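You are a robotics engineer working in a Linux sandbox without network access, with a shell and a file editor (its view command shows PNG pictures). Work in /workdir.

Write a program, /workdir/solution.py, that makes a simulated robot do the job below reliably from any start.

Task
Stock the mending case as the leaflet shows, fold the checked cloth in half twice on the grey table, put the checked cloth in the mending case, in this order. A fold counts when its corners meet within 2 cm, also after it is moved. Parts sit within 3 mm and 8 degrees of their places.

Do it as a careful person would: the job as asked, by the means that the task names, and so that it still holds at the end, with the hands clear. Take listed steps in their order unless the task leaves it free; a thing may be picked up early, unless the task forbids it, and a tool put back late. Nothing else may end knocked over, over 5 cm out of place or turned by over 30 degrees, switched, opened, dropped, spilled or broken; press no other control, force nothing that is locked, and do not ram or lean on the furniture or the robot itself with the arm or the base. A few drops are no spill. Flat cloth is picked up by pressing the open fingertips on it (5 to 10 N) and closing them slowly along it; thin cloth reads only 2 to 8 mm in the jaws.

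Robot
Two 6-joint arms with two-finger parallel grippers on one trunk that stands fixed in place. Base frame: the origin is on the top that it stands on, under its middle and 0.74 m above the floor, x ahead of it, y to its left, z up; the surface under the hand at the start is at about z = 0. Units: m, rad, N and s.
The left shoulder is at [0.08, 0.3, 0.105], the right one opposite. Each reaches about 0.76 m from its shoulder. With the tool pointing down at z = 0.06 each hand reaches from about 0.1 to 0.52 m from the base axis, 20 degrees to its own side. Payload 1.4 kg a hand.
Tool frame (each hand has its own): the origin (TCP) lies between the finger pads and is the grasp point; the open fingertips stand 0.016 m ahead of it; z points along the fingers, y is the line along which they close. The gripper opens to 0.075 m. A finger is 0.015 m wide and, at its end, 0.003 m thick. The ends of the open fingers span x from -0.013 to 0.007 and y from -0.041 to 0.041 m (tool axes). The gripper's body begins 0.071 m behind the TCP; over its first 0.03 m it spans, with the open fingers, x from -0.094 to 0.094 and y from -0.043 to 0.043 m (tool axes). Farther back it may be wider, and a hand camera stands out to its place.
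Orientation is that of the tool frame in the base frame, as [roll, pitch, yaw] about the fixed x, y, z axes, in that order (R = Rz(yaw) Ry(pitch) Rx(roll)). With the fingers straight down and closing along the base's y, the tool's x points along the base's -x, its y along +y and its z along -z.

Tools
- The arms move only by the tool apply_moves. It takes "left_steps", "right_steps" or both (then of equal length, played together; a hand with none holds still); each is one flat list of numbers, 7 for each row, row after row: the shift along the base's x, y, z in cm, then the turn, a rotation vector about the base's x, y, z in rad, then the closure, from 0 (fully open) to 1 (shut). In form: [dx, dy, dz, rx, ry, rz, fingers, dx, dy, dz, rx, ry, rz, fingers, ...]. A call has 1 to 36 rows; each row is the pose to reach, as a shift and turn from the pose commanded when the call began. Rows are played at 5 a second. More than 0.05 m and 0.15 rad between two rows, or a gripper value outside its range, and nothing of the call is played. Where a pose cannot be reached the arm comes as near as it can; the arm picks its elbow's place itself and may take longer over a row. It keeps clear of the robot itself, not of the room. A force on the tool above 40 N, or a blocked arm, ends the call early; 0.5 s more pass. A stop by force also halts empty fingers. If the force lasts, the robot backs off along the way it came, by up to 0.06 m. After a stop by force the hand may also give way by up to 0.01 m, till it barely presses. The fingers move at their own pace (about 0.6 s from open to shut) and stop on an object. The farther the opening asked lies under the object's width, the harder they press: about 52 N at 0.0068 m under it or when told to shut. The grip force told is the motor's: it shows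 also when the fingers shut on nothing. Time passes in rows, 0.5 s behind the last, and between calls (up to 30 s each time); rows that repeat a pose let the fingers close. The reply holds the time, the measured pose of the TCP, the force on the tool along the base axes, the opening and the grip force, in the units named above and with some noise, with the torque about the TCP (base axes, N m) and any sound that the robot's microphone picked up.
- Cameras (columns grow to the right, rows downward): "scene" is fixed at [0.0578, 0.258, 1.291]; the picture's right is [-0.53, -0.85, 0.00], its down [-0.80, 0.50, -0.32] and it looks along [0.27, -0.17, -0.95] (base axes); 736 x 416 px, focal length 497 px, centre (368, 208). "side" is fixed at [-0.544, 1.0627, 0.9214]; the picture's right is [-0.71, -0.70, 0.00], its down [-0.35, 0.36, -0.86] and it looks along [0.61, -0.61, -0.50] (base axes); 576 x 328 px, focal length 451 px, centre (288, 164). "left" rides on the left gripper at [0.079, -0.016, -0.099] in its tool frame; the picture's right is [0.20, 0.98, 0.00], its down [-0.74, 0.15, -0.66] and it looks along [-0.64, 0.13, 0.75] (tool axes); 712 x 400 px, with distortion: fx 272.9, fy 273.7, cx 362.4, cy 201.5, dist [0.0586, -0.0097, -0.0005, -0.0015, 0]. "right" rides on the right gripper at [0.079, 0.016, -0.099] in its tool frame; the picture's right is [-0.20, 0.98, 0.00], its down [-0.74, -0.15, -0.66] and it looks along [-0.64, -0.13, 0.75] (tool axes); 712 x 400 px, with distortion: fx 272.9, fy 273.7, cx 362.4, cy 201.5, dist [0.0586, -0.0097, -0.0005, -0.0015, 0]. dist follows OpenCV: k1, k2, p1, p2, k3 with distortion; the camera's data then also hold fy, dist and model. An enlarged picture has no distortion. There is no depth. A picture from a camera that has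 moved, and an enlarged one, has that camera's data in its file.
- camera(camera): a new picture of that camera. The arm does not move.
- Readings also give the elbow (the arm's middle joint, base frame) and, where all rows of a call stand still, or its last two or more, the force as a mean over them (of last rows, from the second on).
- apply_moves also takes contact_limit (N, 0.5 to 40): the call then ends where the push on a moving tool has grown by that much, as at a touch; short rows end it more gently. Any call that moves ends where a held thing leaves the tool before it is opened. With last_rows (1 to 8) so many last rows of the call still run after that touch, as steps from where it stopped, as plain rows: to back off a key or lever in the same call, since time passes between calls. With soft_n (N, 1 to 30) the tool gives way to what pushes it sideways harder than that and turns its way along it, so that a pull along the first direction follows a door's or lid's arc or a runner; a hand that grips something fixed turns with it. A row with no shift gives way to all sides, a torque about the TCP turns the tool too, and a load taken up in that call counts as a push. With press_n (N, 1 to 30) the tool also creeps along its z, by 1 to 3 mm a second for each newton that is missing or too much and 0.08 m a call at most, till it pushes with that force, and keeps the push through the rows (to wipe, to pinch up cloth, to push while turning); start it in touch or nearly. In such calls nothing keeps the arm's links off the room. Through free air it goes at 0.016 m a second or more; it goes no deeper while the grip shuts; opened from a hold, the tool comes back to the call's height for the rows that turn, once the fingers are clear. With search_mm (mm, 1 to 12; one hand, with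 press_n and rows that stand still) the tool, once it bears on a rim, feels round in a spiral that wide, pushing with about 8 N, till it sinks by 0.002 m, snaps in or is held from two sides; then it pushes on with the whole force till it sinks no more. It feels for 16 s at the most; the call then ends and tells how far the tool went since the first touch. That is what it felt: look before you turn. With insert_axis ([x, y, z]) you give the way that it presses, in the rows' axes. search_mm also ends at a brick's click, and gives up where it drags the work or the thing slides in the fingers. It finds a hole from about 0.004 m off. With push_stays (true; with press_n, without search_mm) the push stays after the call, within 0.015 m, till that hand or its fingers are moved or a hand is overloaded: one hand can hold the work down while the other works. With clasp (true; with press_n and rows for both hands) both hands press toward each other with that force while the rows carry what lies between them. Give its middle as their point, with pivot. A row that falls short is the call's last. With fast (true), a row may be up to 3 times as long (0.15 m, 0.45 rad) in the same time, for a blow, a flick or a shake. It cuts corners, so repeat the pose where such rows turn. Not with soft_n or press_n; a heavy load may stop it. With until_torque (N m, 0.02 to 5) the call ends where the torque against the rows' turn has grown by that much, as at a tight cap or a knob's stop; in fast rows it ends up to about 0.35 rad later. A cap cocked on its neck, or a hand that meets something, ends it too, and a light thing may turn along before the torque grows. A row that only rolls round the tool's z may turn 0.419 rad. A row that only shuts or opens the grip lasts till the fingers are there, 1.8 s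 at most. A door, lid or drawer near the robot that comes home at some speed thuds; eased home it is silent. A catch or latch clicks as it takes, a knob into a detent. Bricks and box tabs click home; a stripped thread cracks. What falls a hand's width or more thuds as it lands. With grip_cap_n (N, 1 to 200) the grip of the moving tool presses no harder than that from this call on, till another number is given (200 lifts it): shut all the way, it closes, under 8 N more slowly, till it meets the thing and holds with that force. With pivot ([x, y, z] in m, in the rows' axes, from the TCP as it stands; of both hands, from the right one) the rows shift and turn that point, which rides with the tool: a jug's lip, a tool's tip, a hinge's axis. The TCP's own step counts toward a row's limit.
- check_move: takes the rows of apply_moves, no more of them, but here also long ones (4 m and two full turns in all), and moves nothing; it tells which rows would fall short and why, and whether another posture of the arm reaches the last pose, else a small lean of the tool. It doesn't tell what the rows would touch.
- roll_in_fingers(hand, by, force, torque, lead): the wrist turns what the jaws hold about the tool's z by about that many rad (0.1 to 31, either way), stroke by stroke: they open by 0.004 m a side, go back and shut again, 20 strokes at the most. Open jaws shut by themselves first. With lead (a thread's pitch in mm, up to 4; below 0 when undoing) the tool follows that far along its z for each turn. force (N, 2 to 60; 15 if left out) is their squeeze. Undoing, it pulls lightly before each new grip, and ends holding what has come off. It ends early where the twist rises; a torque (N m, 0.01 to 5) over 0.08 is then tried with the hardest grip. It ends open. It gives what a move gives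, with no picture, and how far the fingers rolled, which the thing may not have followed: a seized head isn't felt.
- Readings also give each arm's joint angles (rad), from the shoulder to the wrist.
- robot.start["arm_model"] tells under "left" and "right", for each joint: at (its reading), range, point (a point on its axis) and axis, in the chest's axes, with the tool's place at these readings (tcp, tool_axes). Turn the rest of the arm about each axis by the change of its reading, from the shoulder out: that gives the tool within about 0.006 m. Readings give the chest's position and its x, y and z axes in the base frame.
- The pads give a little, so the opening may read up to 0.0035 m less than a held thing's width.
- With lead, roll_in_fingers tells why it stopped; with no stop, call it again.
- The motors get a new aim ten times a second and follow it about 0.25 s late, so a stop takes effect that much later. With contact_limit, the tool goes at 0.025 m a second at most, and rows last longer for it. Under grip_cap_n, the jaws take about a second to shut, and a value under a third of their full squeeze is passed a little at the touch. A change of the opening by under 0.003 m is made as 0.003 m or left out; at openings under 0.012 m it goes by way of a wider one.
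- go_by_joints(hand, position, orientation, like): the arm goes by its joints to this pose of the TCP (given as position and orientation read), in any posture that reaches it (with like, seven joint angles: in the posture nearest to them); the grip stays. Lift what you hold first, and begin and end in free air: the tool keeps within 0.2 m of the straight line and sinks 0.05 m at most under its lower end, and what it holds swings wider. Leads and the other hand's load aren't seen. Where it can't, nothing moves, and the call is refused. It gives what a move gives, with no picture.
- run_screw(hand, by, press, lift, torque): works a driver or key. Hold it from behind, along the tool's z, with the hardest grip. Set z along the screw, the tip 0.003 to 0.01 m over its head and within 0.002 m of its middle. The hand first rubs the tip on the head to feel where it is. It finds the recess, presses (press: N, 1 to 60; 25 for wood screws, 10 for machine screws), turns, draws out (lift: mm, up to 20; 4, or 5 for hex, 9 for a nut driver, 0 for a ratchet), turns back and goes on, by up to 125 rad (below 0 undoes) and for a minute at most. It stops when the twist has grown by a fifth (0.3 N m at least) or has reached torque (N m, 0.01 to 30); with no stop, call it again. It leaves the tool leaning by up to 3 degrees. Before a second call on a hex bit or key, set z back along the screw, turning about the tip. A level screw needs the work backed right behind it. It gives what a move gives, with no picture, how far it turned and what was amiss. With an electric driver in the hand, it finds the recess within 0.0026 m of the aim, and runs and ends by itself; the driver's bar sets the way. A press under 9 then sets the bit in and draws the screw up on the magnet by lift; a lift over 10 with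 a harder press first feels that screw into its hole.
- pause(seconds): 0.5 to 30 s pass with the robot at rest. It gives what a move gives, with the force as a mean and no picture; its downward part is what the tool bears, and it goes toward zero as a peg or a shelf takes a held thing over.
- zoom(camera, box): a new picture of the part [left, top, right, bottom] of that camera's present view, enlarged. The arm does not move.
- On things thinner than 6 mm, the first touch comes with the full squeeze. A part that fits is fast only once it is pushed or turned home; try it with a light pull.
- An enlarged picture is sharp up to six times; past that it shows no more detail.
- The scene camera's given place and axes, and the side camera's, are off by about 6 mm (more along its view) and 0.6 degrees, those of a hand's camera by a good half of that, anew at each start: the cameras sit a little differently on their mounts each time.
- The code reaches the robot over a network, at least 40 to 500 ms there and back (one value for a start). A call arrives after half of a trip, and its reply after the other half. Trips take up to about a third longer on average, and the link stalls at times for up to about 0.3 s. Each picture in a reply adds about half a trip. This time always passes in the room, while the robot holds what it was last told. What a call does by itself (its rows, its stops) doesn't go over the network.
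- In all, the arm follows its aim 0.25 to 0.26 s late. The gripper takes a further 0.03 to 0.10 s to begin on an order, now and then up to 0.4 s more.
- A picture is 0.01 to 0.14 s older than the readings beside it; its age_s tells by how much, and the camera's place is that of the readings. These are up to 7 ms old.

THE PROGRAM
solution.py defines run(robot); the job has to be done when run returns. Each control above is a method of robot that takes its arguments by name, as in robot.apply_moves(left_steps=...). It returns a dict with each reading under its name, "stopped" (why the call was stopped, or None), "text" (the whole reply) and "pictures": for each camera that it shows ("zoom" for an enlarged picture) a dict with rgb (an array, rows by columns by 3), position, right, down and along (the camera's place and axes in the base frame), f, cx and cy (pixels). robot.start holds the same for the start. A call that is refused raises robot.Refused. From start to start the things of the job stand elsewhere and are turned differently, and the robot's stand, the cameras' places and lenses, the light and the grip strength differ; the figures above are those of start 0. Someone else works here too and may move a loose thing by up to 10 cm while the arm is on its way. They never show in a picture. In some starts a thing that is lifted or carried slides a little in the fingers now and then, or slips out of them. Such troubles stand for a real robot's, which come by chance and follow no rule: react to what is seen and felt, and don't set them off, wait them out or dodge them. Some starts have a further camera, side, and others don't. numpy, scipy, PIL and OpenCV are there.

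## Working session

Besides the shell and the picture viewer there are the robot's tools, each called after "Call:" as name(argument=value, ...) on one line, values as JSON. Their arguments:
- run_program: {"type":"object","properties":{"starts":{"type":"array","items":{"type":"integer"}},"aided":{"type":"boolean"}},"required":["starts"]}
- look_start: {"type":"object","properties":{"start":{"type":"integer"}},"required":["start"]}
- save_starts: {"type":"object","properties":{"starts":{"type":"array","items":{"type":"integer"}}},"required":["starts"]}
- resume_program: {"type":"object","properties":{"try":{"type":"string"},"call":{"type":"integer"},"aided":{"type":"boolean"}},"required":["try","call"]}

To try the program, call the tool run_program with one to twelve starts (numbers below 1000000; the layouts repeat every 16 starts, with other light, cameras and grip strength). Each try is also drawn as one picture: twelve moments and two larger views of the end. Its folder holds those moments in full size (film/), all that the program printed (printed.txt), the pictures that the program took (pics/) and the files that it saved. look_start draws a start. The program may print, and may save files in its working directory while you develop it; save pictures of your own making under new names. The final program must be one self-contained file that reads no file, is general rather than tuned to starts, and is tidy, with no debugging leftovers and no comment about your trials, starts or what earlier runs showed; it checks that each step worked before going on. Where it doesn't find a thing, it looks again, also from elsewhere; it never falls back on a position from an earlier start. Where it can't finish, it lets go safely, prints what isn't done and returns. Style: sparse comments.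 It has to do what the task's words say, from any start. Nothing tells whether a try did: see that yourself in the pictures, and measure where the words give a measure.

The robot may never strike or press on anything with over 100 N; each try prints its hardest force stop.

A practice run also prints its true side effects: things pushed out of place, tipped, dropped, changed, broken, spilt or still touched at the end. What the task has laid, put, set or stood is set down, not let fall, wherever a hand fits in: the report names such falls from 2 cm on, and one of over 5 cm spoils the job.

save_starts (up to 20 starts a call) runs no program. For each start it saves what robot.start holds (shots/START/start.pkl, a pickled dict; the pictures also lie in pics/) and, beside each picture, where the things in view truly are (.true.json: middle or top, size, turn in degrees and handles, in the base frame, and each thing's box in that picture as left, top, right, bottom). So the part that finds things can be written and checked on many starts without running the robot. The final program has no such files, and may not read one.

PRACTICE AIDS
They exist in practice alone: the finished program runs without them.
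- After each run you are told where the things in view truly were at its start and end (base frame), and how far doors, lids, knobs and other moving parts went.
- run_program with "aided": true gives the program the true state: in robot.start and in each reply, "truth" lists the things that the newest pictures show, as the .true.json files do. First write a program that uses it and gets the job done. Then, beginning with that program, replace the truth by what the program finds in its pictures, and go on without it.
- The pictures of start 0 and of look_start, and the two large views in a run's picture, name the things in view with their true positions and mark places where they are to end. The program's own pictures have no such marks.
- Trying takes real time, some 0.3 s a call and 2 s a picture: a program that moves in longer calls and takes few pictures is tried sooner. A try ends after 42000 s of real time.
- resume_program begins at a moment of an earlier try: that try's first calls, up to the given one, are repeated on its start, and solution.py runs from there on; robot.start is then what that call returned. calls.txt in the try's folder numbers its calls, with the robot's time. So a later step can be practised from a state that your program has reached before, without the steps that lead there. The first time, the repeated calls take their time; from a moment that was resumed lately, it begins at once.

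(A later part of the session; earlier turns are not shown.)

Call:
run_program(starts=[0,2,9,13,29,6,45,77,93,157,173,189], aided=true)

```text
start 0: the program ran to its end; ended at 1195 s after 616 calls; force stops 0; side effects: none; picture: runs/161_start0/film.png
truly, at the start (base frame, m): cotton spool middle [0.608, -0.289, 0.017], turned -85.0 degrees; cotton spool middle [0.57, -0.341, 0.017], turned -99.0 degrees; cotton spool middle [0.171, -0.197, 0.017], turned 55.0 degrees; cotton spool middle [0.337, -0.315, 0.017], turned 88.0 degrees; cotton spool middle [0.617, -0.213, 0.017], turned -111.0 degrees; pin pot middle [0.293, -0.381, 0.013], turned 149.0 degrees; thimble middle [0.333, -0.47, 0.011], turned -112.0 degrees; needle tube middle [0.398, -0.299, 0.031], turned 33.0 degrees; tape measure middle [0.475, -0.467, 0.008], turned -158.0 degrees; checked cloth middle [0.386, 0.232, 0.001], its own corners [[0.227, 0.417, 0.002], [0.205, 0.084, 0.001], [0.536, 0.055, 0.001], [0.559, 0.388, 0.001]], 100% lying open; grey table top [0.348, 0.08, 0.0], turned -90.0 degrees; mending case top [0.441, -0.142, 0.005], turned -90.0 degrees; mending case middle [0.398, -0.142, 0.017], turned -90.0 degrees; mending kit leaflet middle [0.647, 0.203, 0.143], turned -90.0 degrees
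truly, at the end (base frame, m): cotton spool middle [0.578, -0.19, 0.013], turned -104.0 degrees; cotton spool middle [0.264, -0.091, 0.028], turned -24.0 degrees; cotton spool middle [0.263, -0.137, 0.028], turned 35.0 degrees; cotton spool middle [0.261, -0.182, 0.028], turned 95.0 degrees; cotton spool middle [0.259, -0.226, 0.028], turned -132.0 degrees; pin pot middle [0.302, -0.154, 0.018], turned 101.0 degrees; thimble middle [0.307, -0.047, 0.022], turned -68.0 degrees; needle tube middle [0.305, -0.096, 0.036], turned -64.0 degrees; tape measure middle [0.301, -0.222, 0.013], turned -144.0 degrees; checked cloth middle [0.386, 0.232, 0.001], its own corners [[0.227, 0.417, 0.002], [0.205, 0.084, 0.001], [0.536, 0.055, 0.001], [0.559, 0.388, 0.001]], 100% lying open; grey table top [0.348, 0.08, 0.0], turned -90.0 degrees; mending case top [0.442, -0.142, 0.005], turned -92.0 degrees; mending kit leaflet middle [0.647, 0.203, 0.143], turned -90.0 degrees; mending case middle [0.399, -0.14, 0.017], turned -92.0 degrees

start 2: the program ran to its end; ended at 972 s after 642 calls; force stops 0; side effects: none; picture: runs/161_start2/film.png
truly, at the start (base frame, m): cotton spool middle [0.306, -0.59, 0.017], turned 42.0 degrees; cotton spool middle [0.118, -0.582, 0.017], turned -128.0 degrees; cotton spool middle [0.396, -0.587, 0.017], turned -150.0 degrees; cotton spool middle [-0.015, -0.398, 0.017], turned 23.0 degrees; cotton spool middle [0.114, -0.524, 0.017], turned 66.0 degrees; pin pot middle [0.403, -0.642, 0.013], turned 72.0 degrees; thimble middle [0.24, -0.616, 0.011], turned 137.0 degrees; needle tube middle [0.537, -0.478, 0.031], turned -17.0 degrees; tape measure middle [0.127, -0.659, 0.008], turned 171.0 degrees;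 checked cloth middle [0.277, -0.04, 0.001], its own corners [[0.059, 0.07, 0.002], [0.166, -0.246, 0.001], [0.483, -0.146, 0.001], [0.377, 0.17, 0.001]], 100% lying open; grey table top [0.298, -0.17, 0.0], turned -90.0 degrees; mending case top [0.391, -0.392, 0.005], turned -90.0 degrees; mending case middle [0.348, -0.392, 0.017], turned -90.0 degrees; mending kit leaflet middle [0.613, -0.023, 0.143], turned -88.0 degrees
truly, at the end (base frame, m): cotton spool middle [0.214, -0.302, 0.028], turned 34.0 degrees; cotton spool middle [0.232, -0.321, 0.024], turned -35.0 degrees; cotton spool middle [0.213, -0.392, 0.028], turned -158.0 degrees; cotton spool middle [0.213, -0.437, 0.028], turned 168.0 degrees; cotton spool middle [0.213, -0.482, 0.028], turned 119.0 degrees; pin pot middle [0.255, -0.408, 0.018], turned 105.0 degrees; thimble middle [0.255, -0.303, 0.022], turned 123.0 degrees; needle tube middle [0.256, -0.35, 0.036], turned -28.0 degrees; tape measure middle [0.254, -0.477, 0.013], turned 45.0 degrees; checked cloth middle [0.277, -0.04, 0.001], its own corners [[0.059, 0.07, 0.002], [0.166, -0.246, 0.001], [0.483, -0.146, 0.001], [0.377, 0.17, 0.001]], 100% lying open; grey table top [0.298, -0.17, 0.0], turned -90.0 degrees; mending case top [0.393, -0.393, 0.005], turned -90.0 degrees; mending kit leaflet middle [0.613, -0.023, 0.143], turned -88.0 degrees; mending case middle [0.35, -0.393, 0.017], turned -90.0 degrees

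start 9: the program ran to its end; ended at 1281 s after 684 calls; force stops 0; side effects: none; picture: runs/161_start9/film.png
truly, at the start (base frame, m): cotton spool middle [0.367, -0.557, 0.017], turned -92.0 degrees; cotton spool middle [0.422, -0.606, 0.017], turned 103.0 degrees; cotton spool middle [0.454, -0.67, 0.017], turned 170.0 degrees; cotton spool middle [0.14, -0.508, 0.017], turned 2.0 degrees; cotton spool middle [0.188, -0.489, 0.017], turned 12.0 degrees; pin pot middle [0.661, -0.443, 0.013], turned 84.0 degrees; thimble middle [0.395, -0.515, 0.011], turned 91.0 degrees; needle tube middle [0.45, -0.559, 0.031], turned -173.0 degrees; tape measure middle [0.298, -0.525, 0.008], turned -175.0 degrees; checked cloth middle [0.336, 0.042, 0.001], its own corners [[0.105, 0.118, 0.002], [0.256, -0.179, 0.001], [0.555, -0.034, 0.001], [0.404, 0.264, 0.001]], 100% lying open; grey table top [0.348, -0.12, 0.0], turned -90.0 degrees; mending case top [0.441, -0.342, 0.005], turned -90.0 degrees; mending kit leaflet middle [0.66, 0.069, 0.143], turned -92.0 degrees; mending case middle [0.398, -0.342, 0.017], turned -90.0 degrees
truly, at the end (base frame, m): cotton spool middle [0.261, -0.251, 0.028], turned -12.0 degrees; cotton spool middle [0.262, -0.296, 0.028], turned -142.0 degrees; cotton spool middle [0.262, -0.341, 0.028], turned 99.0 degrees; cotton spool middle [0.284, -0.387, 0.024], turned 89.0 degrees; cotton spool middle [0.262, -0.431, 0.028], turned 29.0 degrees; pin pot middle [0.303, -0.357, 0.018], turned 108.0 degrees; thimble middle [0.289, -0.263, 0.022], turned 20.0 degrees; needle tube middle [0.303, -0.299, 0.036], turned -141.0 degrees; tape measure middle [0.302, -0.425, 0.013], turned -143.0 degrees; checked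 cloth middle [0.336, 0.042, 0.001], its own corners [[0.105, 0.118, 0.002], [0.256, -0.179, 0.001], [0.555, -0.034, 0.001], [0.404, 0.264, 0.001]], 100% lying open; grey table top [0.348, -0.12, 0.0], turned -90.0 degrees; mending case top [0.441, -0.342, 0.005], turned -90.0 degrees; mending kit leaflet middle [0.66, 0.069, 0.143], turned -92.0 degrees

start 13: the program ran to its end; ended at 1021 s after 644 calls; force stops 0; side effects: none; picture: runs/161_start13/film.png
truly, at the start (base frame, m): cotton spool middle [0.056, -0.473, 0.017], turned -27.0 degrees; cotton spool middle [0.288, -0.62, 0.017], turned 107.0 degrees; cotton spool middle [0.468, -0.498, 0.017], turned 150.0 degrees; cotton spool middle [0.14, -0.47, 0.017], turned 128.0 degrees; cotton spool middle [0.198, -0.545, 0.017], turned -156.0 degrees; pin pot middle [0.396, -0.567, 0.013], turned 113.0 degrees; thimble middle [0.585, -0.343, 0.011], turned 150.0 degrees; needle tube middle [0.487, -0.581, 0.031], turned -117.0 degrees; tape measure middle [0.256, -0.475, 0.008], turned 70.0 degrees; checked cloth middle [0.334, 0.066, 0.001], its own corners [[0.168, 0.244, 0.002], [0.159, -0.089, 0.001], [0.491, -0.105, 0.001], [0.5, 0.229, 0.001]], 100% lying open; grey table top [0.298, -0.07, 0.0], turned -90.0 degrees; mending case top [0.391, -0.292, 0.005], turned -90.0 degrees; mending kit leaflet middle [0.613, 0.055, 0.143], turned -87.0 degrees
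truly, at the end (base frame, m): cotton spool middle [0.211, -0.202, 0.028], turned 90.0 degrees; cotton spool middle [0.211, -0.247, 0.028], turned 158.0 degrees; cotton spool middle [0.211, -0.292, 0.028], turned 115.0 degrees; cotton spool middle [0.211, -0.337, 0.028], turned 114.0 degrees; cotton spool middle [0.211, -0.382, 0.028], turned -145.0 degrees; pin pot middle [0.252, -0.307, 0.018], turned 174.0 degrees; thimble middle [0.254, -0.202, 0.022], turned 171.0 degrees; needle tube middle [0.248, -0.279, 0.026], turned 65.0 degrees; tape measure middle [0.252, -0.376, 0.013], turned 101.0 degrees; checked cloth middle [0.334, 0.066, 0.001], its own corners [[0.168, 0.244, 0.002], [0.159, -0.089, 0.001], [0.491, -0.105, 0.001], [0.5, 0.229, 0.001]], 100% lying open; grey table top [0.298, -0.07, 0.0], turned -90.0 degrees; mending case top [0.391, -0.292, 0.005], turned -90.0 degrees; mending kit leaflet middle [0.613, 0.055, 0.143], turned -87.0 degrees

start 29: the program ran to its end; ended at 647 s after 444 calls; force stops 0; side effects: none; picture: runs/161_start29/film.png
truly, at the start (base frame, m): cotton spool middle [0.056, -0.473, 0.017], turned -27.0 degrees; cotton spool middle [0.288, -0.62, 0.017], turned 107.0 degrees; cotton spool middle [0.468, -0.498, 0.017], turned 150.0 degrees; cotton spool middle [0.14, -0.47, 0.017], turned 128.0 degrees; cotton spool middle [0.198, -0.545, 0.017], turned -156.0 degrees; pin pot middle [0.396, -0.567, 0.013], turned 113.0 degrees; thimble middle [0.585, -0.343, 0.011], turned 150.0 degrees; needle tube middle [0.487, -0.581, 0.031], turned -117.0 degrees; tape measure middle [0.256, -0.475, 0.008], turned 70.0 degrees; checked cloth middle [0.334, 0.066, 0.001], its own corners [[0.168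, 0.244, 0.002], [0.159, -0.089, 0.001], [0.491, -0.105, 0.001], [0.5, 0.229, 0.001]], 100% lying open; grey table top [0.298, -0.07, 0.0], turned -90.0 degrees; mending case top [0.391, -0.292, 0.005], turned -90.0 degrees; mending kit leaflet middle [0.613, 0.055, 0.143], turned -87.0 degrees
truly, at the end (base frame, m): cotton spool middle [0.211, -0.202, 0.028], turned 156.0 degrees; cotton spool middle [0.211, -0.247, 0.028], turned 152.0 degrees; cotton spool middle [0.211, -0.292, 0.028], turned 110.0 degrees; cotton spool middle [0.211, -0.337, 0.028], turned 86.0 degrees; cotton spool middle [0.211, -0.382, 0.028], turned -79.0 degrees; pin pot middle [0.253, -0.309, 0.018], turned 149.0 degrees; thimble middle [0.253, -0.201, 0.022], turned -97.0 degrees; needle tube middle [0.253, -0.25, 0.036], turned -87.0 degrees; tape measure middle [0.252, -0.375, 0.013], turned 101.0 degrees; checked cloth middle [0.334, 0.066, 0.001], its own corners [[0.168, 0.244, 0.002], [0.159, -0.089, 0.001], [0.491, -0.105, 0.001], [0.5, 0.229, 0.001]], 100% lying open; grey table top [0.298, -0.07, 0.0], turned -90.0 degrees; mending case top [0.391, -0.292, 0.005], turned -90.0 degrees; mending kit leaflet middle [0.613, 0.055, 0.143], turned -87.0 degrees

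start 6: the program ran to its end; ended at 516 s after 333 calls; force stops 0; side effects: none; picture: runs/161_start6/film.png
truly, at the start (base frame, m): cotton spool middle [0.381, -0.362, 0.017], turned -148.0 degrees; cotton spool middle [0.199, -0.219, 0.017], turned 176.0 degrees; cotton spool middle [0.358, -0.48, 0.017], turned -150.0 degrees; cotton spool middle [0.137, -0.377, 0.017], turned 28.0 degrees; cotton spool middle [0.444, -0.449, 0.017], turned 179.0 degrees; pin pot middle [0.237, -0.303, 0.013], turned 19.0 degrees; thimble middle [0.129, -0.243, 0.011], turned -41.0 degrees; needle tube middle [0.496, -0.3, 0.031], turned -67.0 degrees; tape measure middle [0.555, -0.318, 0.008], turned -37.0 degrees; checked cloth middle [0.4, 0.235, 0.001], its own corners [[0.222, 0.401, 0.002], [0.237, 0.067, 0.001], [0.569, 0.076, 0.001], [0.554, 0.409, 0.001]], 100% lying open; grey table top [0.348, 0.08, 0.0], turned -90.0 degrees; mending case top [0.441, -0.142, 0.005], turned -90.0 degrees; mending case middle [0.398, -0.142, 0.017], turned -90.0 degrees; mending kit leaflet middle [0.666, 0.253, 0.143], turned -89.0 degrees
truly, at the end (base frame, m): cotton spool middle [0.381, -0.362, 0.017], turned -148.0 degrees; cotton spool middle [0.199, -0.219, 0.017], turned 176.0 degrees; cotton spool middle [0.358, -0.48, 0.017], turned -150.0 degrees; cotton spool middle [0.137, -0.377, 0.017], turned 28.0 degrees; cotton spool middle [0.444, -0.449, 0.017], turned 179.0 degrees; pin pot middle [0.237, -0.303, 0.013], turned 19.0 degrees; thimble middle [0.129, -0.243, 0.011], turned -41.0 degrees; needle tube middle [0.496, -0.3, 0.031], turned -67.0 degrees; tape measure middle [0.555, -0.318, 0.008], turned -37.0 degrees; checked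 cloth middle [0.431, -0.138, 0.01], its own corners [[0.345, -0.067, 0.017], [0.348, -0.07, 0.006], [0.351, -0.062, 0.006], [0.342, -0.065, 0.016]], 27% lying open; grey table top [0.348, 0.08, 0.0], turned -90.0 degrees; mending case top [0.441, -0.142, 0.005], turned -90.0 degrees; mending case middle [0.398, -0.142, 0.017], turned -90.0 degrees

start 45: the program ran to its end; ended at 417 s after 247 calls; force stops 0; side effects: none; picture: runs/161_start45/film.png
truly, at the start (base frame, m): cotton spool middle [0.056, -0.473, 0.017], turned -27.0 degrees; cotton spool middle [0.288, -0.62, 0.017], turned 107.0 degrees; cotton spool middle [0.468, -0.498, 0.017], turned 150.0 degrees; cotton spool middle [0.14, -0.47, 0.017], turned 128.0 degrees; cotton spool middle [0.198, -0.545, 0.017], turned -156.0 degrees; pin pot middle [0.396, -0.567, 0.013], turned 113.0 degrees; thimble middle [0.585, -0.343, 0.011], turned 150.0 degrees; needle tube middle [0.487, -0.581, 0.031], turned -117.0 degrees; tape measure middle [0.256, -0.475, 0.008], turned 70.0 degrees; checked cloth middle [0.334, 0.066, 0.001], its own corners [[0.168, 0.244, 0.002], [0.159, -0.089, 0.001], [0.491, -0.105, 0.001], [0.5, 0.229, 0.001]], 100% lying open; grey table top [0.298, -0.07, 0.0], turned -90.0 degrees; mending case top [0.391, -0.292, 0.005], turned -90.0 degrees; mending kit leaflet middle [0.613, 0.055, 0.143], turned -87.0 degrees
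truly, at the end (base frame, m): cotton spool middle [0.056, -0.473, 0.017], turned -27.0 degrees; cotton spool middle [0.288, -0.62, 0.017], turned 107.0 degrees; cotton spool middle [0.468, -0.498, 0.017], turned 150.0 degrees; cotton spool middle [0.198, -0.545, 0.017], turned -156.0 degrees; pin pot middle [0.396, -0.567, 0.013], turned 113.0 degrees; thimble middle [0.585, -0.343, 0.011], turned 150.0 degrees; needle tube middle [0.487, -0.581, 0.031], turned -117.0 degrees; tape measure middle [0.256, -0.475, 0.008], turned 70.0 degrees; checked cloth middle [0.395, -0.283, 0.009], its own corners [[0.313, -0.214, 0.022], [0.32, -0.21, 0.006], [0.324, -0.194, 0.006], [0.323, -0.194, 0.015]], 28% lying open; grey table top [0.298, -0.07, 0.0], turned -90.0 degrees; mending case top [0.391, -0.292, 0.005], turned -90.0 degrees

start 77: the program ran to its end; ended at 392 s after 242 calls; force stops 0; side effects: none; picture: runs/161_start77/film.png
truly, at the start (base frame, m): cotton spool middle [0.056, -0.473, 0.017], turned -27.0 degrees; cotton spool middle [0.288, -0.62, 0.017], turned 107.0 degrees; cotton spool middle [0.468, -0.498, 0.017], turned 150.0 degrees; cotton spool middle [0.14, -0.47, 0.017], turned 128.0 degrees; cotton spool middle [0.198, -0.545, 0.017], turned -156.0 degrees; pin pot middle [0.396, -0.567, 0.013], turned 113.0 degrees; thimble middle [0.585, -0.343, 0.011], turned 150.0 degrees; needle tube middle [0.487, -0.581, 0.031], turned -117.0 degrees; tape measure middle [0.256, -0.475, 0.008], turned 70.0 degrees; checked cloth middle [0.334, 0.066, 0.001], its own corners [[0.168, 0.244, 0.002], [0.159, -0.089, 0.001], [0.491, -0.105, 0.001], [0.5, 0.229, 0.001]], 100% lying open; grey table top [0.298, -0.07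, 0.0], turned -90.0 degrees; mending case top [0.391, -0.292, 0.005], turned -90.0 degrees; mending kit leaflet middle [0.613, 0.055, 0.143], turned -87.0 degrees
truly, at the end (base frame, m): cotton spool middle [0.056, -0.473, 0.017], turned -27.0 degrees; cotton spool middle [0.288, -0.62, 0.017], turned 107.0 degrees; cotton spool middle [0.468, -0.498, 0.017], turned 150.0 degrees; cotton spool middle [0.14, -0.47, 0.017], turned 128.0 degrees; cotton spool middle [0.198, -0.545, 0.017], turned -156.0 degrees; pin pot middle [0.396, -0.567, 0.013], turned 113.0 degrees; thimble middle [0.585, -0.343, 0.011], turned 150.0 degrees; needle tube middle [0.487, -0.581, 0.031], turned -117.0 degrees; tape measure middle [0.256, -0.475, 0.008], turned 70.0 degrees; checked cloth middle [0.398, -0.288, 0.01], its own corners [[0.32, -0.21, 0.017], [0.317, -0.216, 0.006], [0.322, -0.205, 0.007], [0.319, -0.205, 0.016]], 28% lying open; grey table top [0.298, -0.07, 0.0], turned -90.0 degrees; mending case top [0.391, -0.292, 0.005], turned -90.0 degrees; mending kit leaflet middle [0.613, 0.055, 0.143], turned -87.0 degrees; mending case middle [0.348, -0.292, 0.017], turned -90.0 degrees

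start 93: the program ran to its end; ended at 382 s after 237 calls; force stops 0; side effects: none; picture: runs/161_start93/film.png
truly, at the start (base frame, m): cotton spool middle [0.056, -0.473, 0.017], turned -27.0 degrees; cotton spool middle [0.288, -0.62, 0.017], turned 107.0 degrees; cotton spool middle [0.468, -0.498, 0.017], turned 150.0 degrees; cotton spool middle [0.14, -0.47, 0.017], turned 128.0 degrees; cotton spool middle [0.198, -0.545, 0.017], turned -156.0 degrees; pin pot middle [0.396, -0.567, 0.013], turned 113.0 degrees; thimble middle [0.585, -0.343, 0.011], turned 150.0 degrees; needle tube middle [0.487, -0.581, 0.031], turned -117.0 degrees; tape measure middle [0.256, -0.475, 0.008], turned 70.0 degrees; checked cloth middle [0.334, 0.066, 0.001], its own corners [[0.168, 0.244, 0.002], [0.159, -0.089, 0.001], [0.491, -0.105, 0.001], [0.5, 0.229, 0.001]], 100% lying open; grey table top [0.298, -0.07, 0.0], turned -90.0 degrees; mending case top [0.391, -0.292, 0.005], turned -90.0 degrees; mending kit leaflet middle [0.613, 0.055, 0.143], turned -87.0 degrees
truly, at the end (base frame, m): cotton spool middle [0.056, -0.473, 0.017], turned -27.0 degrees; cotton spool middle [0.288, -0.62, 0.017], turned 107.0 degrees; cotton spool middle [0.468, -0.498, 0.017], turned 150.0 degrees; cotton spool middle [0.14, -0.47, 0.017], turned 128.0 degrees; cotton spool middle [0.198, -0.545, 0.017], turned -156.0 degrees; pin pot middle [0.396, -0.567, 0.013], turned 113.0 degrees; thimble middle [0.585, -0.343, 0.011], turned 150.0 degrees; needle tube middle [0.487, -0.581, 0.031], turned -117.0 degrees; tape measure middle [0.256, -0.475, 0.008], turned 70.0 degrees; checked cloth middle [0.401, -0.289, 0.009], its own corners [[0.325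, -0.208, 0.02], [0.332, -0.206, 0.006], [0.33, -0.201, 0.007], [0.329, -0.2, 0.017]], 27% lying open; grey table top [0.298, -0.07, 0.0], turned -90.0 degrees; mending case top [0.391, -0.292, 0.005], turned -90.0 degrees

start 157: the program ran to its end; ended at 397 s after 234 calls; force stops 0; side effects: none; picture: runs/161_start157/film.png
truly, at the start (base frame, m): cotton spool middle [0.056, -0.473, 0.017], turned -27.0 degrees; cotton spool middle [0.288, -0.62, 0.017], turned 107.0 degrees; cotton spool middle [0.468, -0.498, 0.017], turned 150.0 degrees; cotton spool middle [0.14, -0.47, 0.017], turned 128.0 degrees; cotton spool middle [0.198, -0.545, 0.017], turned -156.0 degrees; pin pot middle [0.396, -0.567, 0.013], turned 113.0 degrees; thimble middle [0.585, -0.343, 0.011], turned 150.0 degrees; needle tube middle [0.487, -0.581, 0.031], turned -117.0 degrees; tape measure middle [0.256, -0.475, 0.008], turned 70.0 degrees; checked cloth middle [0.334, 0.066, 0.001], its own corners [[0.168, 0.244, 0.002], [0.159, -0.089, 0.001], [0.491, -0.105, 0.001], [0.5, 0.229, 0.001]], 100% lying open; grey table top [0.298, -0.07, 0.0], turned -90.0 degrees; mending case top [0.391, -0.292, 0.005], turned -90.0 degrees; mending kit leaflet middle [0.613, 0.055, 0.143], turned -87.0 degrees; mending case middle [0.348, -0.292, 0.017], turned -90.0 degrees
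truly, at the end (base frame, m): cotton spool middle [0.288, -0.62, 0.017], turned 107.0 degrees; cotton spool middle [0.468, -0.498, 0.017], turned 150.0 degrees; cotton spool middle [0.14, -0.47, 0.017], turned 128.0 degrees; cotton spool middle [0.198, -0.545, 0.017], turned -156.0 degrees; pin pot middle [0.396, -0.567, 0.013], turned 113.0 degrees; thimble middle [0.585, -0.343, 0.011], turned 150.0 degrees; needle tube middle [0.487, -0.581, 0.031], turned -117.0 degrees; tape measure middle [0.256, -0.475, 0.008], turned 70.0 degrees; checked cloth middle [0.41, -0.295, 0.01], its own corners [[0.348, -0.21, 0.02], [0.34, -0.208, 0.006], [0.347, -0.199, 0.006], [0.342, -0.207, 0.018]], 28% lying open; grey table top [0.298, -0.07, 0.0], turned -90.0 degrees; mending case top [0.391, -0.292, 0.005], turned -90.0 degrees

start 173: the program ran to its end; ended at 477 s after 239 calls; force stops 0; side effects: none; picture: runs/161_start173/film.png
truly, at the start (base frame, m): cotton spool middle [0.056, -0.473, 0.017], turned -27.0 degrees; cotton spool middle [0.288, -0.62, 0.017], turned 107.0 degrees; cotton spool middle [0.468, -0.498, 0.017], turned 150.0 degrees; cotton spool middle [0.14, -0.47, 0.017], turned 128.0 degrees; cotton spool middle [0.198, -0.545, 0.017], turned -156.0 degrees; pin pot middle [0.396, -0.567, 0.013], turned 113.0 degrees; thimble middle [0.585, -0.343, 0.011], turned 150.0 degrees; needle tube middle [0.487, -0.581, 0.031], turned -117.0 degrees; tape measure middle [0.256, -0.475, 0.008], turned 70.0 degrees; checked cloth middle [0.334, 0.066, 0.001], its own corners [[0.168, 0.244, 0.002], [0.159, -0.089, 0.001], [0.491, -0.105, 0.001], [0.5, 0.229, 0.001]], 100% lying open; grey table top [0.298, -0.07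, 0.0], turned -90.0 degrees; mending case top [0.391, -0.292, 0.005], turned -90.0 degrees; mending kit leaflet middle [0.613, 0.055, 0.143], turned -87.0 degrees; mending case middle [0.348, -0.292, 0.017], turned -90.0 degrees
truly, at the end (base frame, m): cotton spool middle [0.056, -0.473, 0.017], turned -27.0 degrees; cotton spool middle [0.288, -0.62, 0.017], turned 107.0 degrees; cotton spool middle [0.468, -0.498, 0.017], turned 150.0 degrees; cotton spool middle [0.14, -0.47, 0.017], turned 128.0 degrees; cotton spool middle [0.198, -0.545, 0.017], turned -156.0 degrees; pin pot middle [0.396, -0.567, 0.013], turned 113.0 degrees; thimble middle [0.585, -0.343, 0.011], turned 150.0 degrees; needle tube middle [0.487, -0.581, 0.031], turned -117.0 degrees; tape measure middle [0.256, -0.475, 0.008], turned 70.0 degrees; checked cloth middle [0.399, -0.293, 0.01], its own corners [[0.32, -0.217, 0.017], [0.318, -0.22, 0.006], [0.321, -0.213, 0.006], [0.319, -0.213, 0.015]], 27% lying open; grey table top [0.298, -0.07, 0.0], turned -90.0 degrees; mending case top [0.391, -0.292, 0.005], turned -90.0 degrees; mending kit leaflet middle [0.613, 0.055, 0.143], turned -87.0 degrees; mending case middle [0.348, -0.292, 0.017], turned -90.0 degrees

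start 189: the program ran to its end; ended at 382 s after 226 calls; force stops 0; side effects: none; picture: runs/161_start189/film.png
truly, at the start (base frame, m): cotton spool middle [0.056, -0.473, 0.017], turned -27.0 degrees; cotton spool middle [0.288, -0.62, 0.017], turned 107.0 degrees; cotton spool middle [0.468, -0.498, 0.017], turned 150.0 degrees; cotton spool middle [0.14, -0.47, 0.017], turned 128.0 degrees; cotton spool middle [0.198, -0.545, 0.017], turned -156.0 degrees; pin pot middle [0.396, -0.567, 0.013], turned 113.0 degrees; thimble middle [0.585, -0.343, 0.011], turned 150.0 degrees; needle tube middle [0.487, -0.581, 0.031], turned -117.0 degrees; tape measure middle [0.256, -0.475, 0.008], turned 70.0 degrees; checked cloth middle [0.334, 0.066, 0.001], its own corners [[0.168, 0.244, 0.002], [0.159, -0.089, 0.001], [0.491, -0.105, 0.001], [0.5, 0.229, 0.001]], 100% lying open; grey table top [0.298, -0.07, 0.0], turned -90.0 degrees; mending case top [0.391, -0.292, 0.005], turned -90.0 degrees; mending kit leaflet middle [0.613, 0.055, 0.143], turned -87.0 degrees; mending case middle [0.348, -0.292, 0.017], turned -90.0 degrees
truly, at the end (base frame, m): cotton spool middle [0.056, -0.473, 0.017], turned -27.0 degrees; cotton spool middle [0.288, -0.62, 0.017], turned 107.0 degrees; cotton spool middle [0.468, -0.498, 0.017], turned 150.0 degrees; cotton spool middle [0.14, -0.47, 0.017], turned 128.0 degrees; cotton spool middle [0.198, -0.545, 0.017], turned -156.0 degrees; pin pot middle [0.396, -0.567, 0.013], turned 113.0 degrees; thimble middle [0.585, -0.343, 0.011], turned 150.0 degrees; needle tube middle [0.487, -0.581, 0.031], turned -117.0 degrees; tape measure middle [0.256, -0.475, 0.008], turned 70.0 degrees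; checked cloth middle [0.401, -0.305, 0.01], its own corners [[0.324, -0.232, 0.018], [0.319, -0.23, 0.006], [0.316, -0.224, 0.007], [0.324, -0.225, 0.016]], 27% lying open; grey table top [0.298, -0.07, 0.0], turned -90.0 degrees; mending case top [0.391, -0.292, 0.005], turned -90.0 degrees
```

```bash
cd /workdir; for s in 0 2 9 13 29; do echo "== $s"; W=170 ./lg 161_start$s 'DROP|TROUBLE|ASIDE|END|CRASH|FAKE|NOTE' | sed "s/\[('.*//" | uniq -f2; done
```

```text
== 0
25 47s DROP pin pot[317.2 -205.6 63.7][0. -0.01 1. ]0.98
25 47s TROUBLE pin pot Trouble('dropped') 
29 54s NOTE case moved 0.7724
166 306s DROP needle tube[304.7 -98.1 37.7][0.01 0.01 1. ]0.73
166 306s TROUBLE needle tube Trouble('dropped') 
170 312s NOTE case moved 0.9656
193 367s TROUBLE needle tube Trouble('the fingers did not close on it') 
200 379s NOTE case moved 9.9
217 422s TROUBLE needle tube Trouble('the fingers did not close on it') 
224 435s NOTE case moved 0.4588
256 494s TROUBLE needle tube Trouble('the case is not where it was') 
262 505s ASIDE [0.2918 -0.1214 0.011 ] lean 1.0599 1.0597
269 519s NOTE case moved 1.0848
422 792s DROP pink[569.7 -201.3 48.9][0.04 0.02 1. ]0.94
422 792s TROUBLE pink Trouble('dropped') 
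426 799s NOTE case moved 1.0133
444 835s TROUBLE pink Trouble('it is no longer where it was') 
451 849s NOTE case moved 1.1106
464 874s TROUBLE pink Trouble('it is no longer where it was') 
472 890s NOTE case moved 0.9764
485 919s TROUBLE pink Trouble('it is no longer where it was') 
492 932s NOTE case moved 1.1321
517 987s TROUBLE pink Trouble('the fingers did not close on it') 
525 1001s NOTE case moved 4.7
525 1001s TROUBLE pink Trouble('it cannot be reached') 
528 1011s NOTE case moved 4.8
528 1011s TROUBLE pink Trouble('it cannot be reached') 
530 1020s NOTE case moved 4.8
530 1020s TROUBLE pink Trouble('it cannot be reached') 
532 1028s NOTE case moved 4.8
532 1028s TROUBLE pink Trouble('it cannot be reached') 
534 1036s NOTE case moved 4.8
534 1036s TROUBLE pink Trouble('it cannot be reached') 
613 1187s END ['set the pink spool in its place (it cannot be reached)'] [0.2695 -0.136 0. ]
616 1194s NOTE case moved 5.1
== 2
69 96s DROP tape measure[178.6 -610.9 28.7][-0.14 0.61 0.78]0.90
69 96s TROUBLE tape measure Trouble('dropped') 
76 104s NOTE case moved 0.177
95 134s TROUBLE tape measure Trouble('the right arm cannot get there') 
101 149s ASIDE [0.2001 -0.5491 0. ] lean -1.3677 0.68
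108 161s NOTE case moved 0.1107
170 246s DROP thimble[314.7 -494.8 66. ][-0.47 0.41 0.78]1.00
170 246s TROUBLE thimble Trouble('dropped') 
174 250s NOTE case moved 0.2249
210 302s TROUBLE thimble Trouble('the case is not where it was') 
216 314s ASIDE [0.213 -0.5367 0. ] lean 0.9536 0.8836
223 325s NOTE case moved 0.2375
371 515s DROP orange[227. -315.9 67.3][-0.18 -0.43 0.88]0.92
371 515s TROUBLE orange Trouble('dropped') 
376 523s NOTE case moved 0.2314
401 572s TROUBLE orange Trouble('the fingers did not close on it') 
408 581s NOTE case moved 3.5
412 586s TROUBLE orange Trouble('it cannot be reached') 
416 601s NOTE case moved 3.5
420 606s TROUBLE orange Trouble('it cannot be reached') 
424 620s NOTE case moved 3.5
428 626s TROUBLE orange Trouble('it cannot be reached') 
432 640s NOTE case moved 3.5
436 645s TROUBLE orange Trouble('it cannot be reached') 
440 661s NOTE case moved 3.5
444 666s TROUBLE orange Trouble('it cannot be reached') 
448 681s NOTE case moved 3.5
452 686s TROUBLE orange Trouble('it cannot be reached') 
456 701s NOTE case moved 3.5
460 706s TROUBLE orange Trouble('it cannot be reached') 
464 721s NOTE case moved 3.5
468 726s TROUBLE orange Trouble('it cannot be reached') 
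493 770s TROUBLE pink Trouble('it has slid in the fingers') 
500 780s ASIDE [0.1836 -0.5523 0. ] lean 0.4071 0.4067
507 790s NOTE case moved 3.5
639 967s END ['set the orange spool in its place (it cannot be reached)'] [0.222 -0.37 0. ]
642 971s NOTE case moved 3.6
== 9
124 215s DROP thimble[312.9 -242.1 51.1][-0.63 -0.12 0.77]0.97
124 215s TROUBLE thimble Trouble('dropped') 
128 221s NOTE case moved 0.2942
177 303s TROUBLE thimble Trouble('it does not sit in its place') 
181 311s NOTE case moved 0.7438
188 323s TROUBLE thimble Trouble('it is no longer where it was') 
192 330s NOTE case moved 0.7075
225 401s TROUBLE thimble Trouble('it was not found') 
229 408s NOTE case moved 0.7344
263 490s TROUBLE thimble Trouble('it was not found') 
266 493s NOTE case moved 0.7076
309 535s TROUBLE thimble Trouble('the right arm cannot get there') 
311 546s NOTE case moved 0.7394
318 560s TROUBLE thimble Trouble('it was not found') 
320 562s NOTE case moved 0.754
320 562s TROUBLE thimble Trouble('it was not found') 
322 564s NOTE case moved 0.7339
322 564s TROUBLE thimble Trouble('it was not found') 
324 566s NOTE case moved 0.7423
324 566s TROUBLE thimble Trouble('it was not found') 
397 680s DROP teal[451.4 -549.2 98.4][-0.53 0.29 0.8 ]0.85
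397 680s TROUBLE teal Trouble('dropped') 
401 686s NOTE case moved 0.7679
427 751s TROUBLE teal Trouble('the right arm cannot get there') 
435 770s ASIDE [0.2404 -0.5336 0. ] lean -1.2875 0.75
442 784s NOTE case moved 0.7324
594 1028s DROP brown[261.3 -381.6 56. ][-0.28 0.03 0.96]0.95
594 1028s TROUBLE brown Trouble('dropped') 
598 1034s NOTE case moved 0.912
614 1090s TROUBLE brown Trouble('it cannot be reached') 
618 1106s NOTE case moved 0.8925
622 1112s TROUBLE brown Trouble('it cannot be reached') 
626 1128s NOTE case moved 0.8359
630 1134s TROUBLE brown Trouble('it cannot be reached') 
634 1151s NOTE case moved 0.8392
639 1159s TROUBLE brown Trouble('it cannot be reached') 
644 1176s NOTE case moved 0.8792
648 1182s TROUBLE brown Trouble('it cannot be reached') 
652 1197s NOTE case moved 0.9033
656 1203s TROUBLE brown Trouble('it cannot be reached') 
660 1219s NOTE case moved 0.8706
664 1225s TROUBLE brown Trouble('it cannot be reached') 
668 1240s NOTE case moved 0.9019
672 1245s TROUBLE brown Trouble('it cannot be reached') 
676 1261s NOTE case moved 0.8812
680 1267s TROUBLE brown Trouble('it cannot be reached') 
681 1276s END ['set the thimble in its place (it was not found)', 'set the brown spool in its place (it cannot be reached)'] [0.254 -0.336 0. ]
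684 1280s NOTE case moved 0.8501
== 13
32 58s DROP pin pot[258.7 -317.4 28.4][0.01 -0.01 1. ]0.97
32 58s TROUBLE pin pot Trouble('dropped') 
39 68s NOTE case moved 0.589
135 198s DROP needle tube[457.6 -380.4 100.3][-0.6 0.2 0.78]0.86
135 198s TROUBLE needle tube Trouble('dropped') 
139 204s NOTE case moved 0.6492
162 244s TROUBLE needle tube Trouble('the right arm cannot get there') 
168 255s ASIDE [0.3031 -0.4918 0. ] lean 1.2676 1.03
175 269s NOTE case moved 0.6865
196 302s TROUBLE needle tube Trouble('the right arm cannot get there') 
202 312s ASIDE [0.28 -0.5146 0. ] lean 1.374 1.03
209 324s NOTE case moved 0.7
225 348s TROUBLE needle tube Trouble('the right arm cannot get there') 
231 360s ASIDE [0.3001 -0.4914 0. ] lean 1.3711 1.03
238 373s NOTE case moved 0.5707
259 408s TROUBLE needle tube Trouble('the right arm cannot get there') 
265 419s ASIDE [0.2915 -0.5033 0. ] lean 1.3402 1.03
272 431s NOTE case moved 0.6562
288 455s TROUBLE needle tube Trouble('the right arm cannot get there') 
295 467s ASIDE [0.3088 -0.4853 0. ] lean 1.3663 1.03
302 480s NOTE case moved 0.7109
318 504s TROUBLE needle tube Trouble('the right arm cannot get there') 
324 515s ASIDE [0.2942 -0.5028 0. ] lean 1.4444 1.03
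331 528s NOTE case moved 0.542
340 539s TROUBLE needle tube Trouble('it is no longer where it was') 
344 547s NOTE case moved 0.5894
363 578s TROUBLE needle tube Trouble('the right arm cannot get there') 
369 589s ASIDE [0.2867 -0.5073 0. ] lean 1.1132 1.03
376 602s NOTE case moved 0.7093
551 862s DROP grey[228.6 -400.4 57.3][-0.28 -0.03 0.96]0.90
551 862s TROUBLE grey Trouble('dropped') 
555 868s NOTE case moved 0.3833
641 1015s END [] [0.218 -0.302 0. ]
644 1020s NOTE case moved 0.3646
== 29
128 192s FAKE [0.212 -0.282 0. ]
132 197s TROUBLE thimble Trouble('the case is not where it was') 
138 207s ASIDE [0.3195 -0.4292 0. ] lean 0.4004 0.4005
145 218s NOTE case moved 123.7
383 555s FAKE [0.2122 -0.282 0. ]
387 558s TROUBLE brown Trouble('the case is not where it was') 
393 568s ASIDE [0.2357 -0.5201 0. ] lean 0.098 0.0979
401 582s NOTE case moved 96.0
441 642s END [] [0.2122 -0.2821 0. ]
444 647s NOTE case moved 0.1361
```

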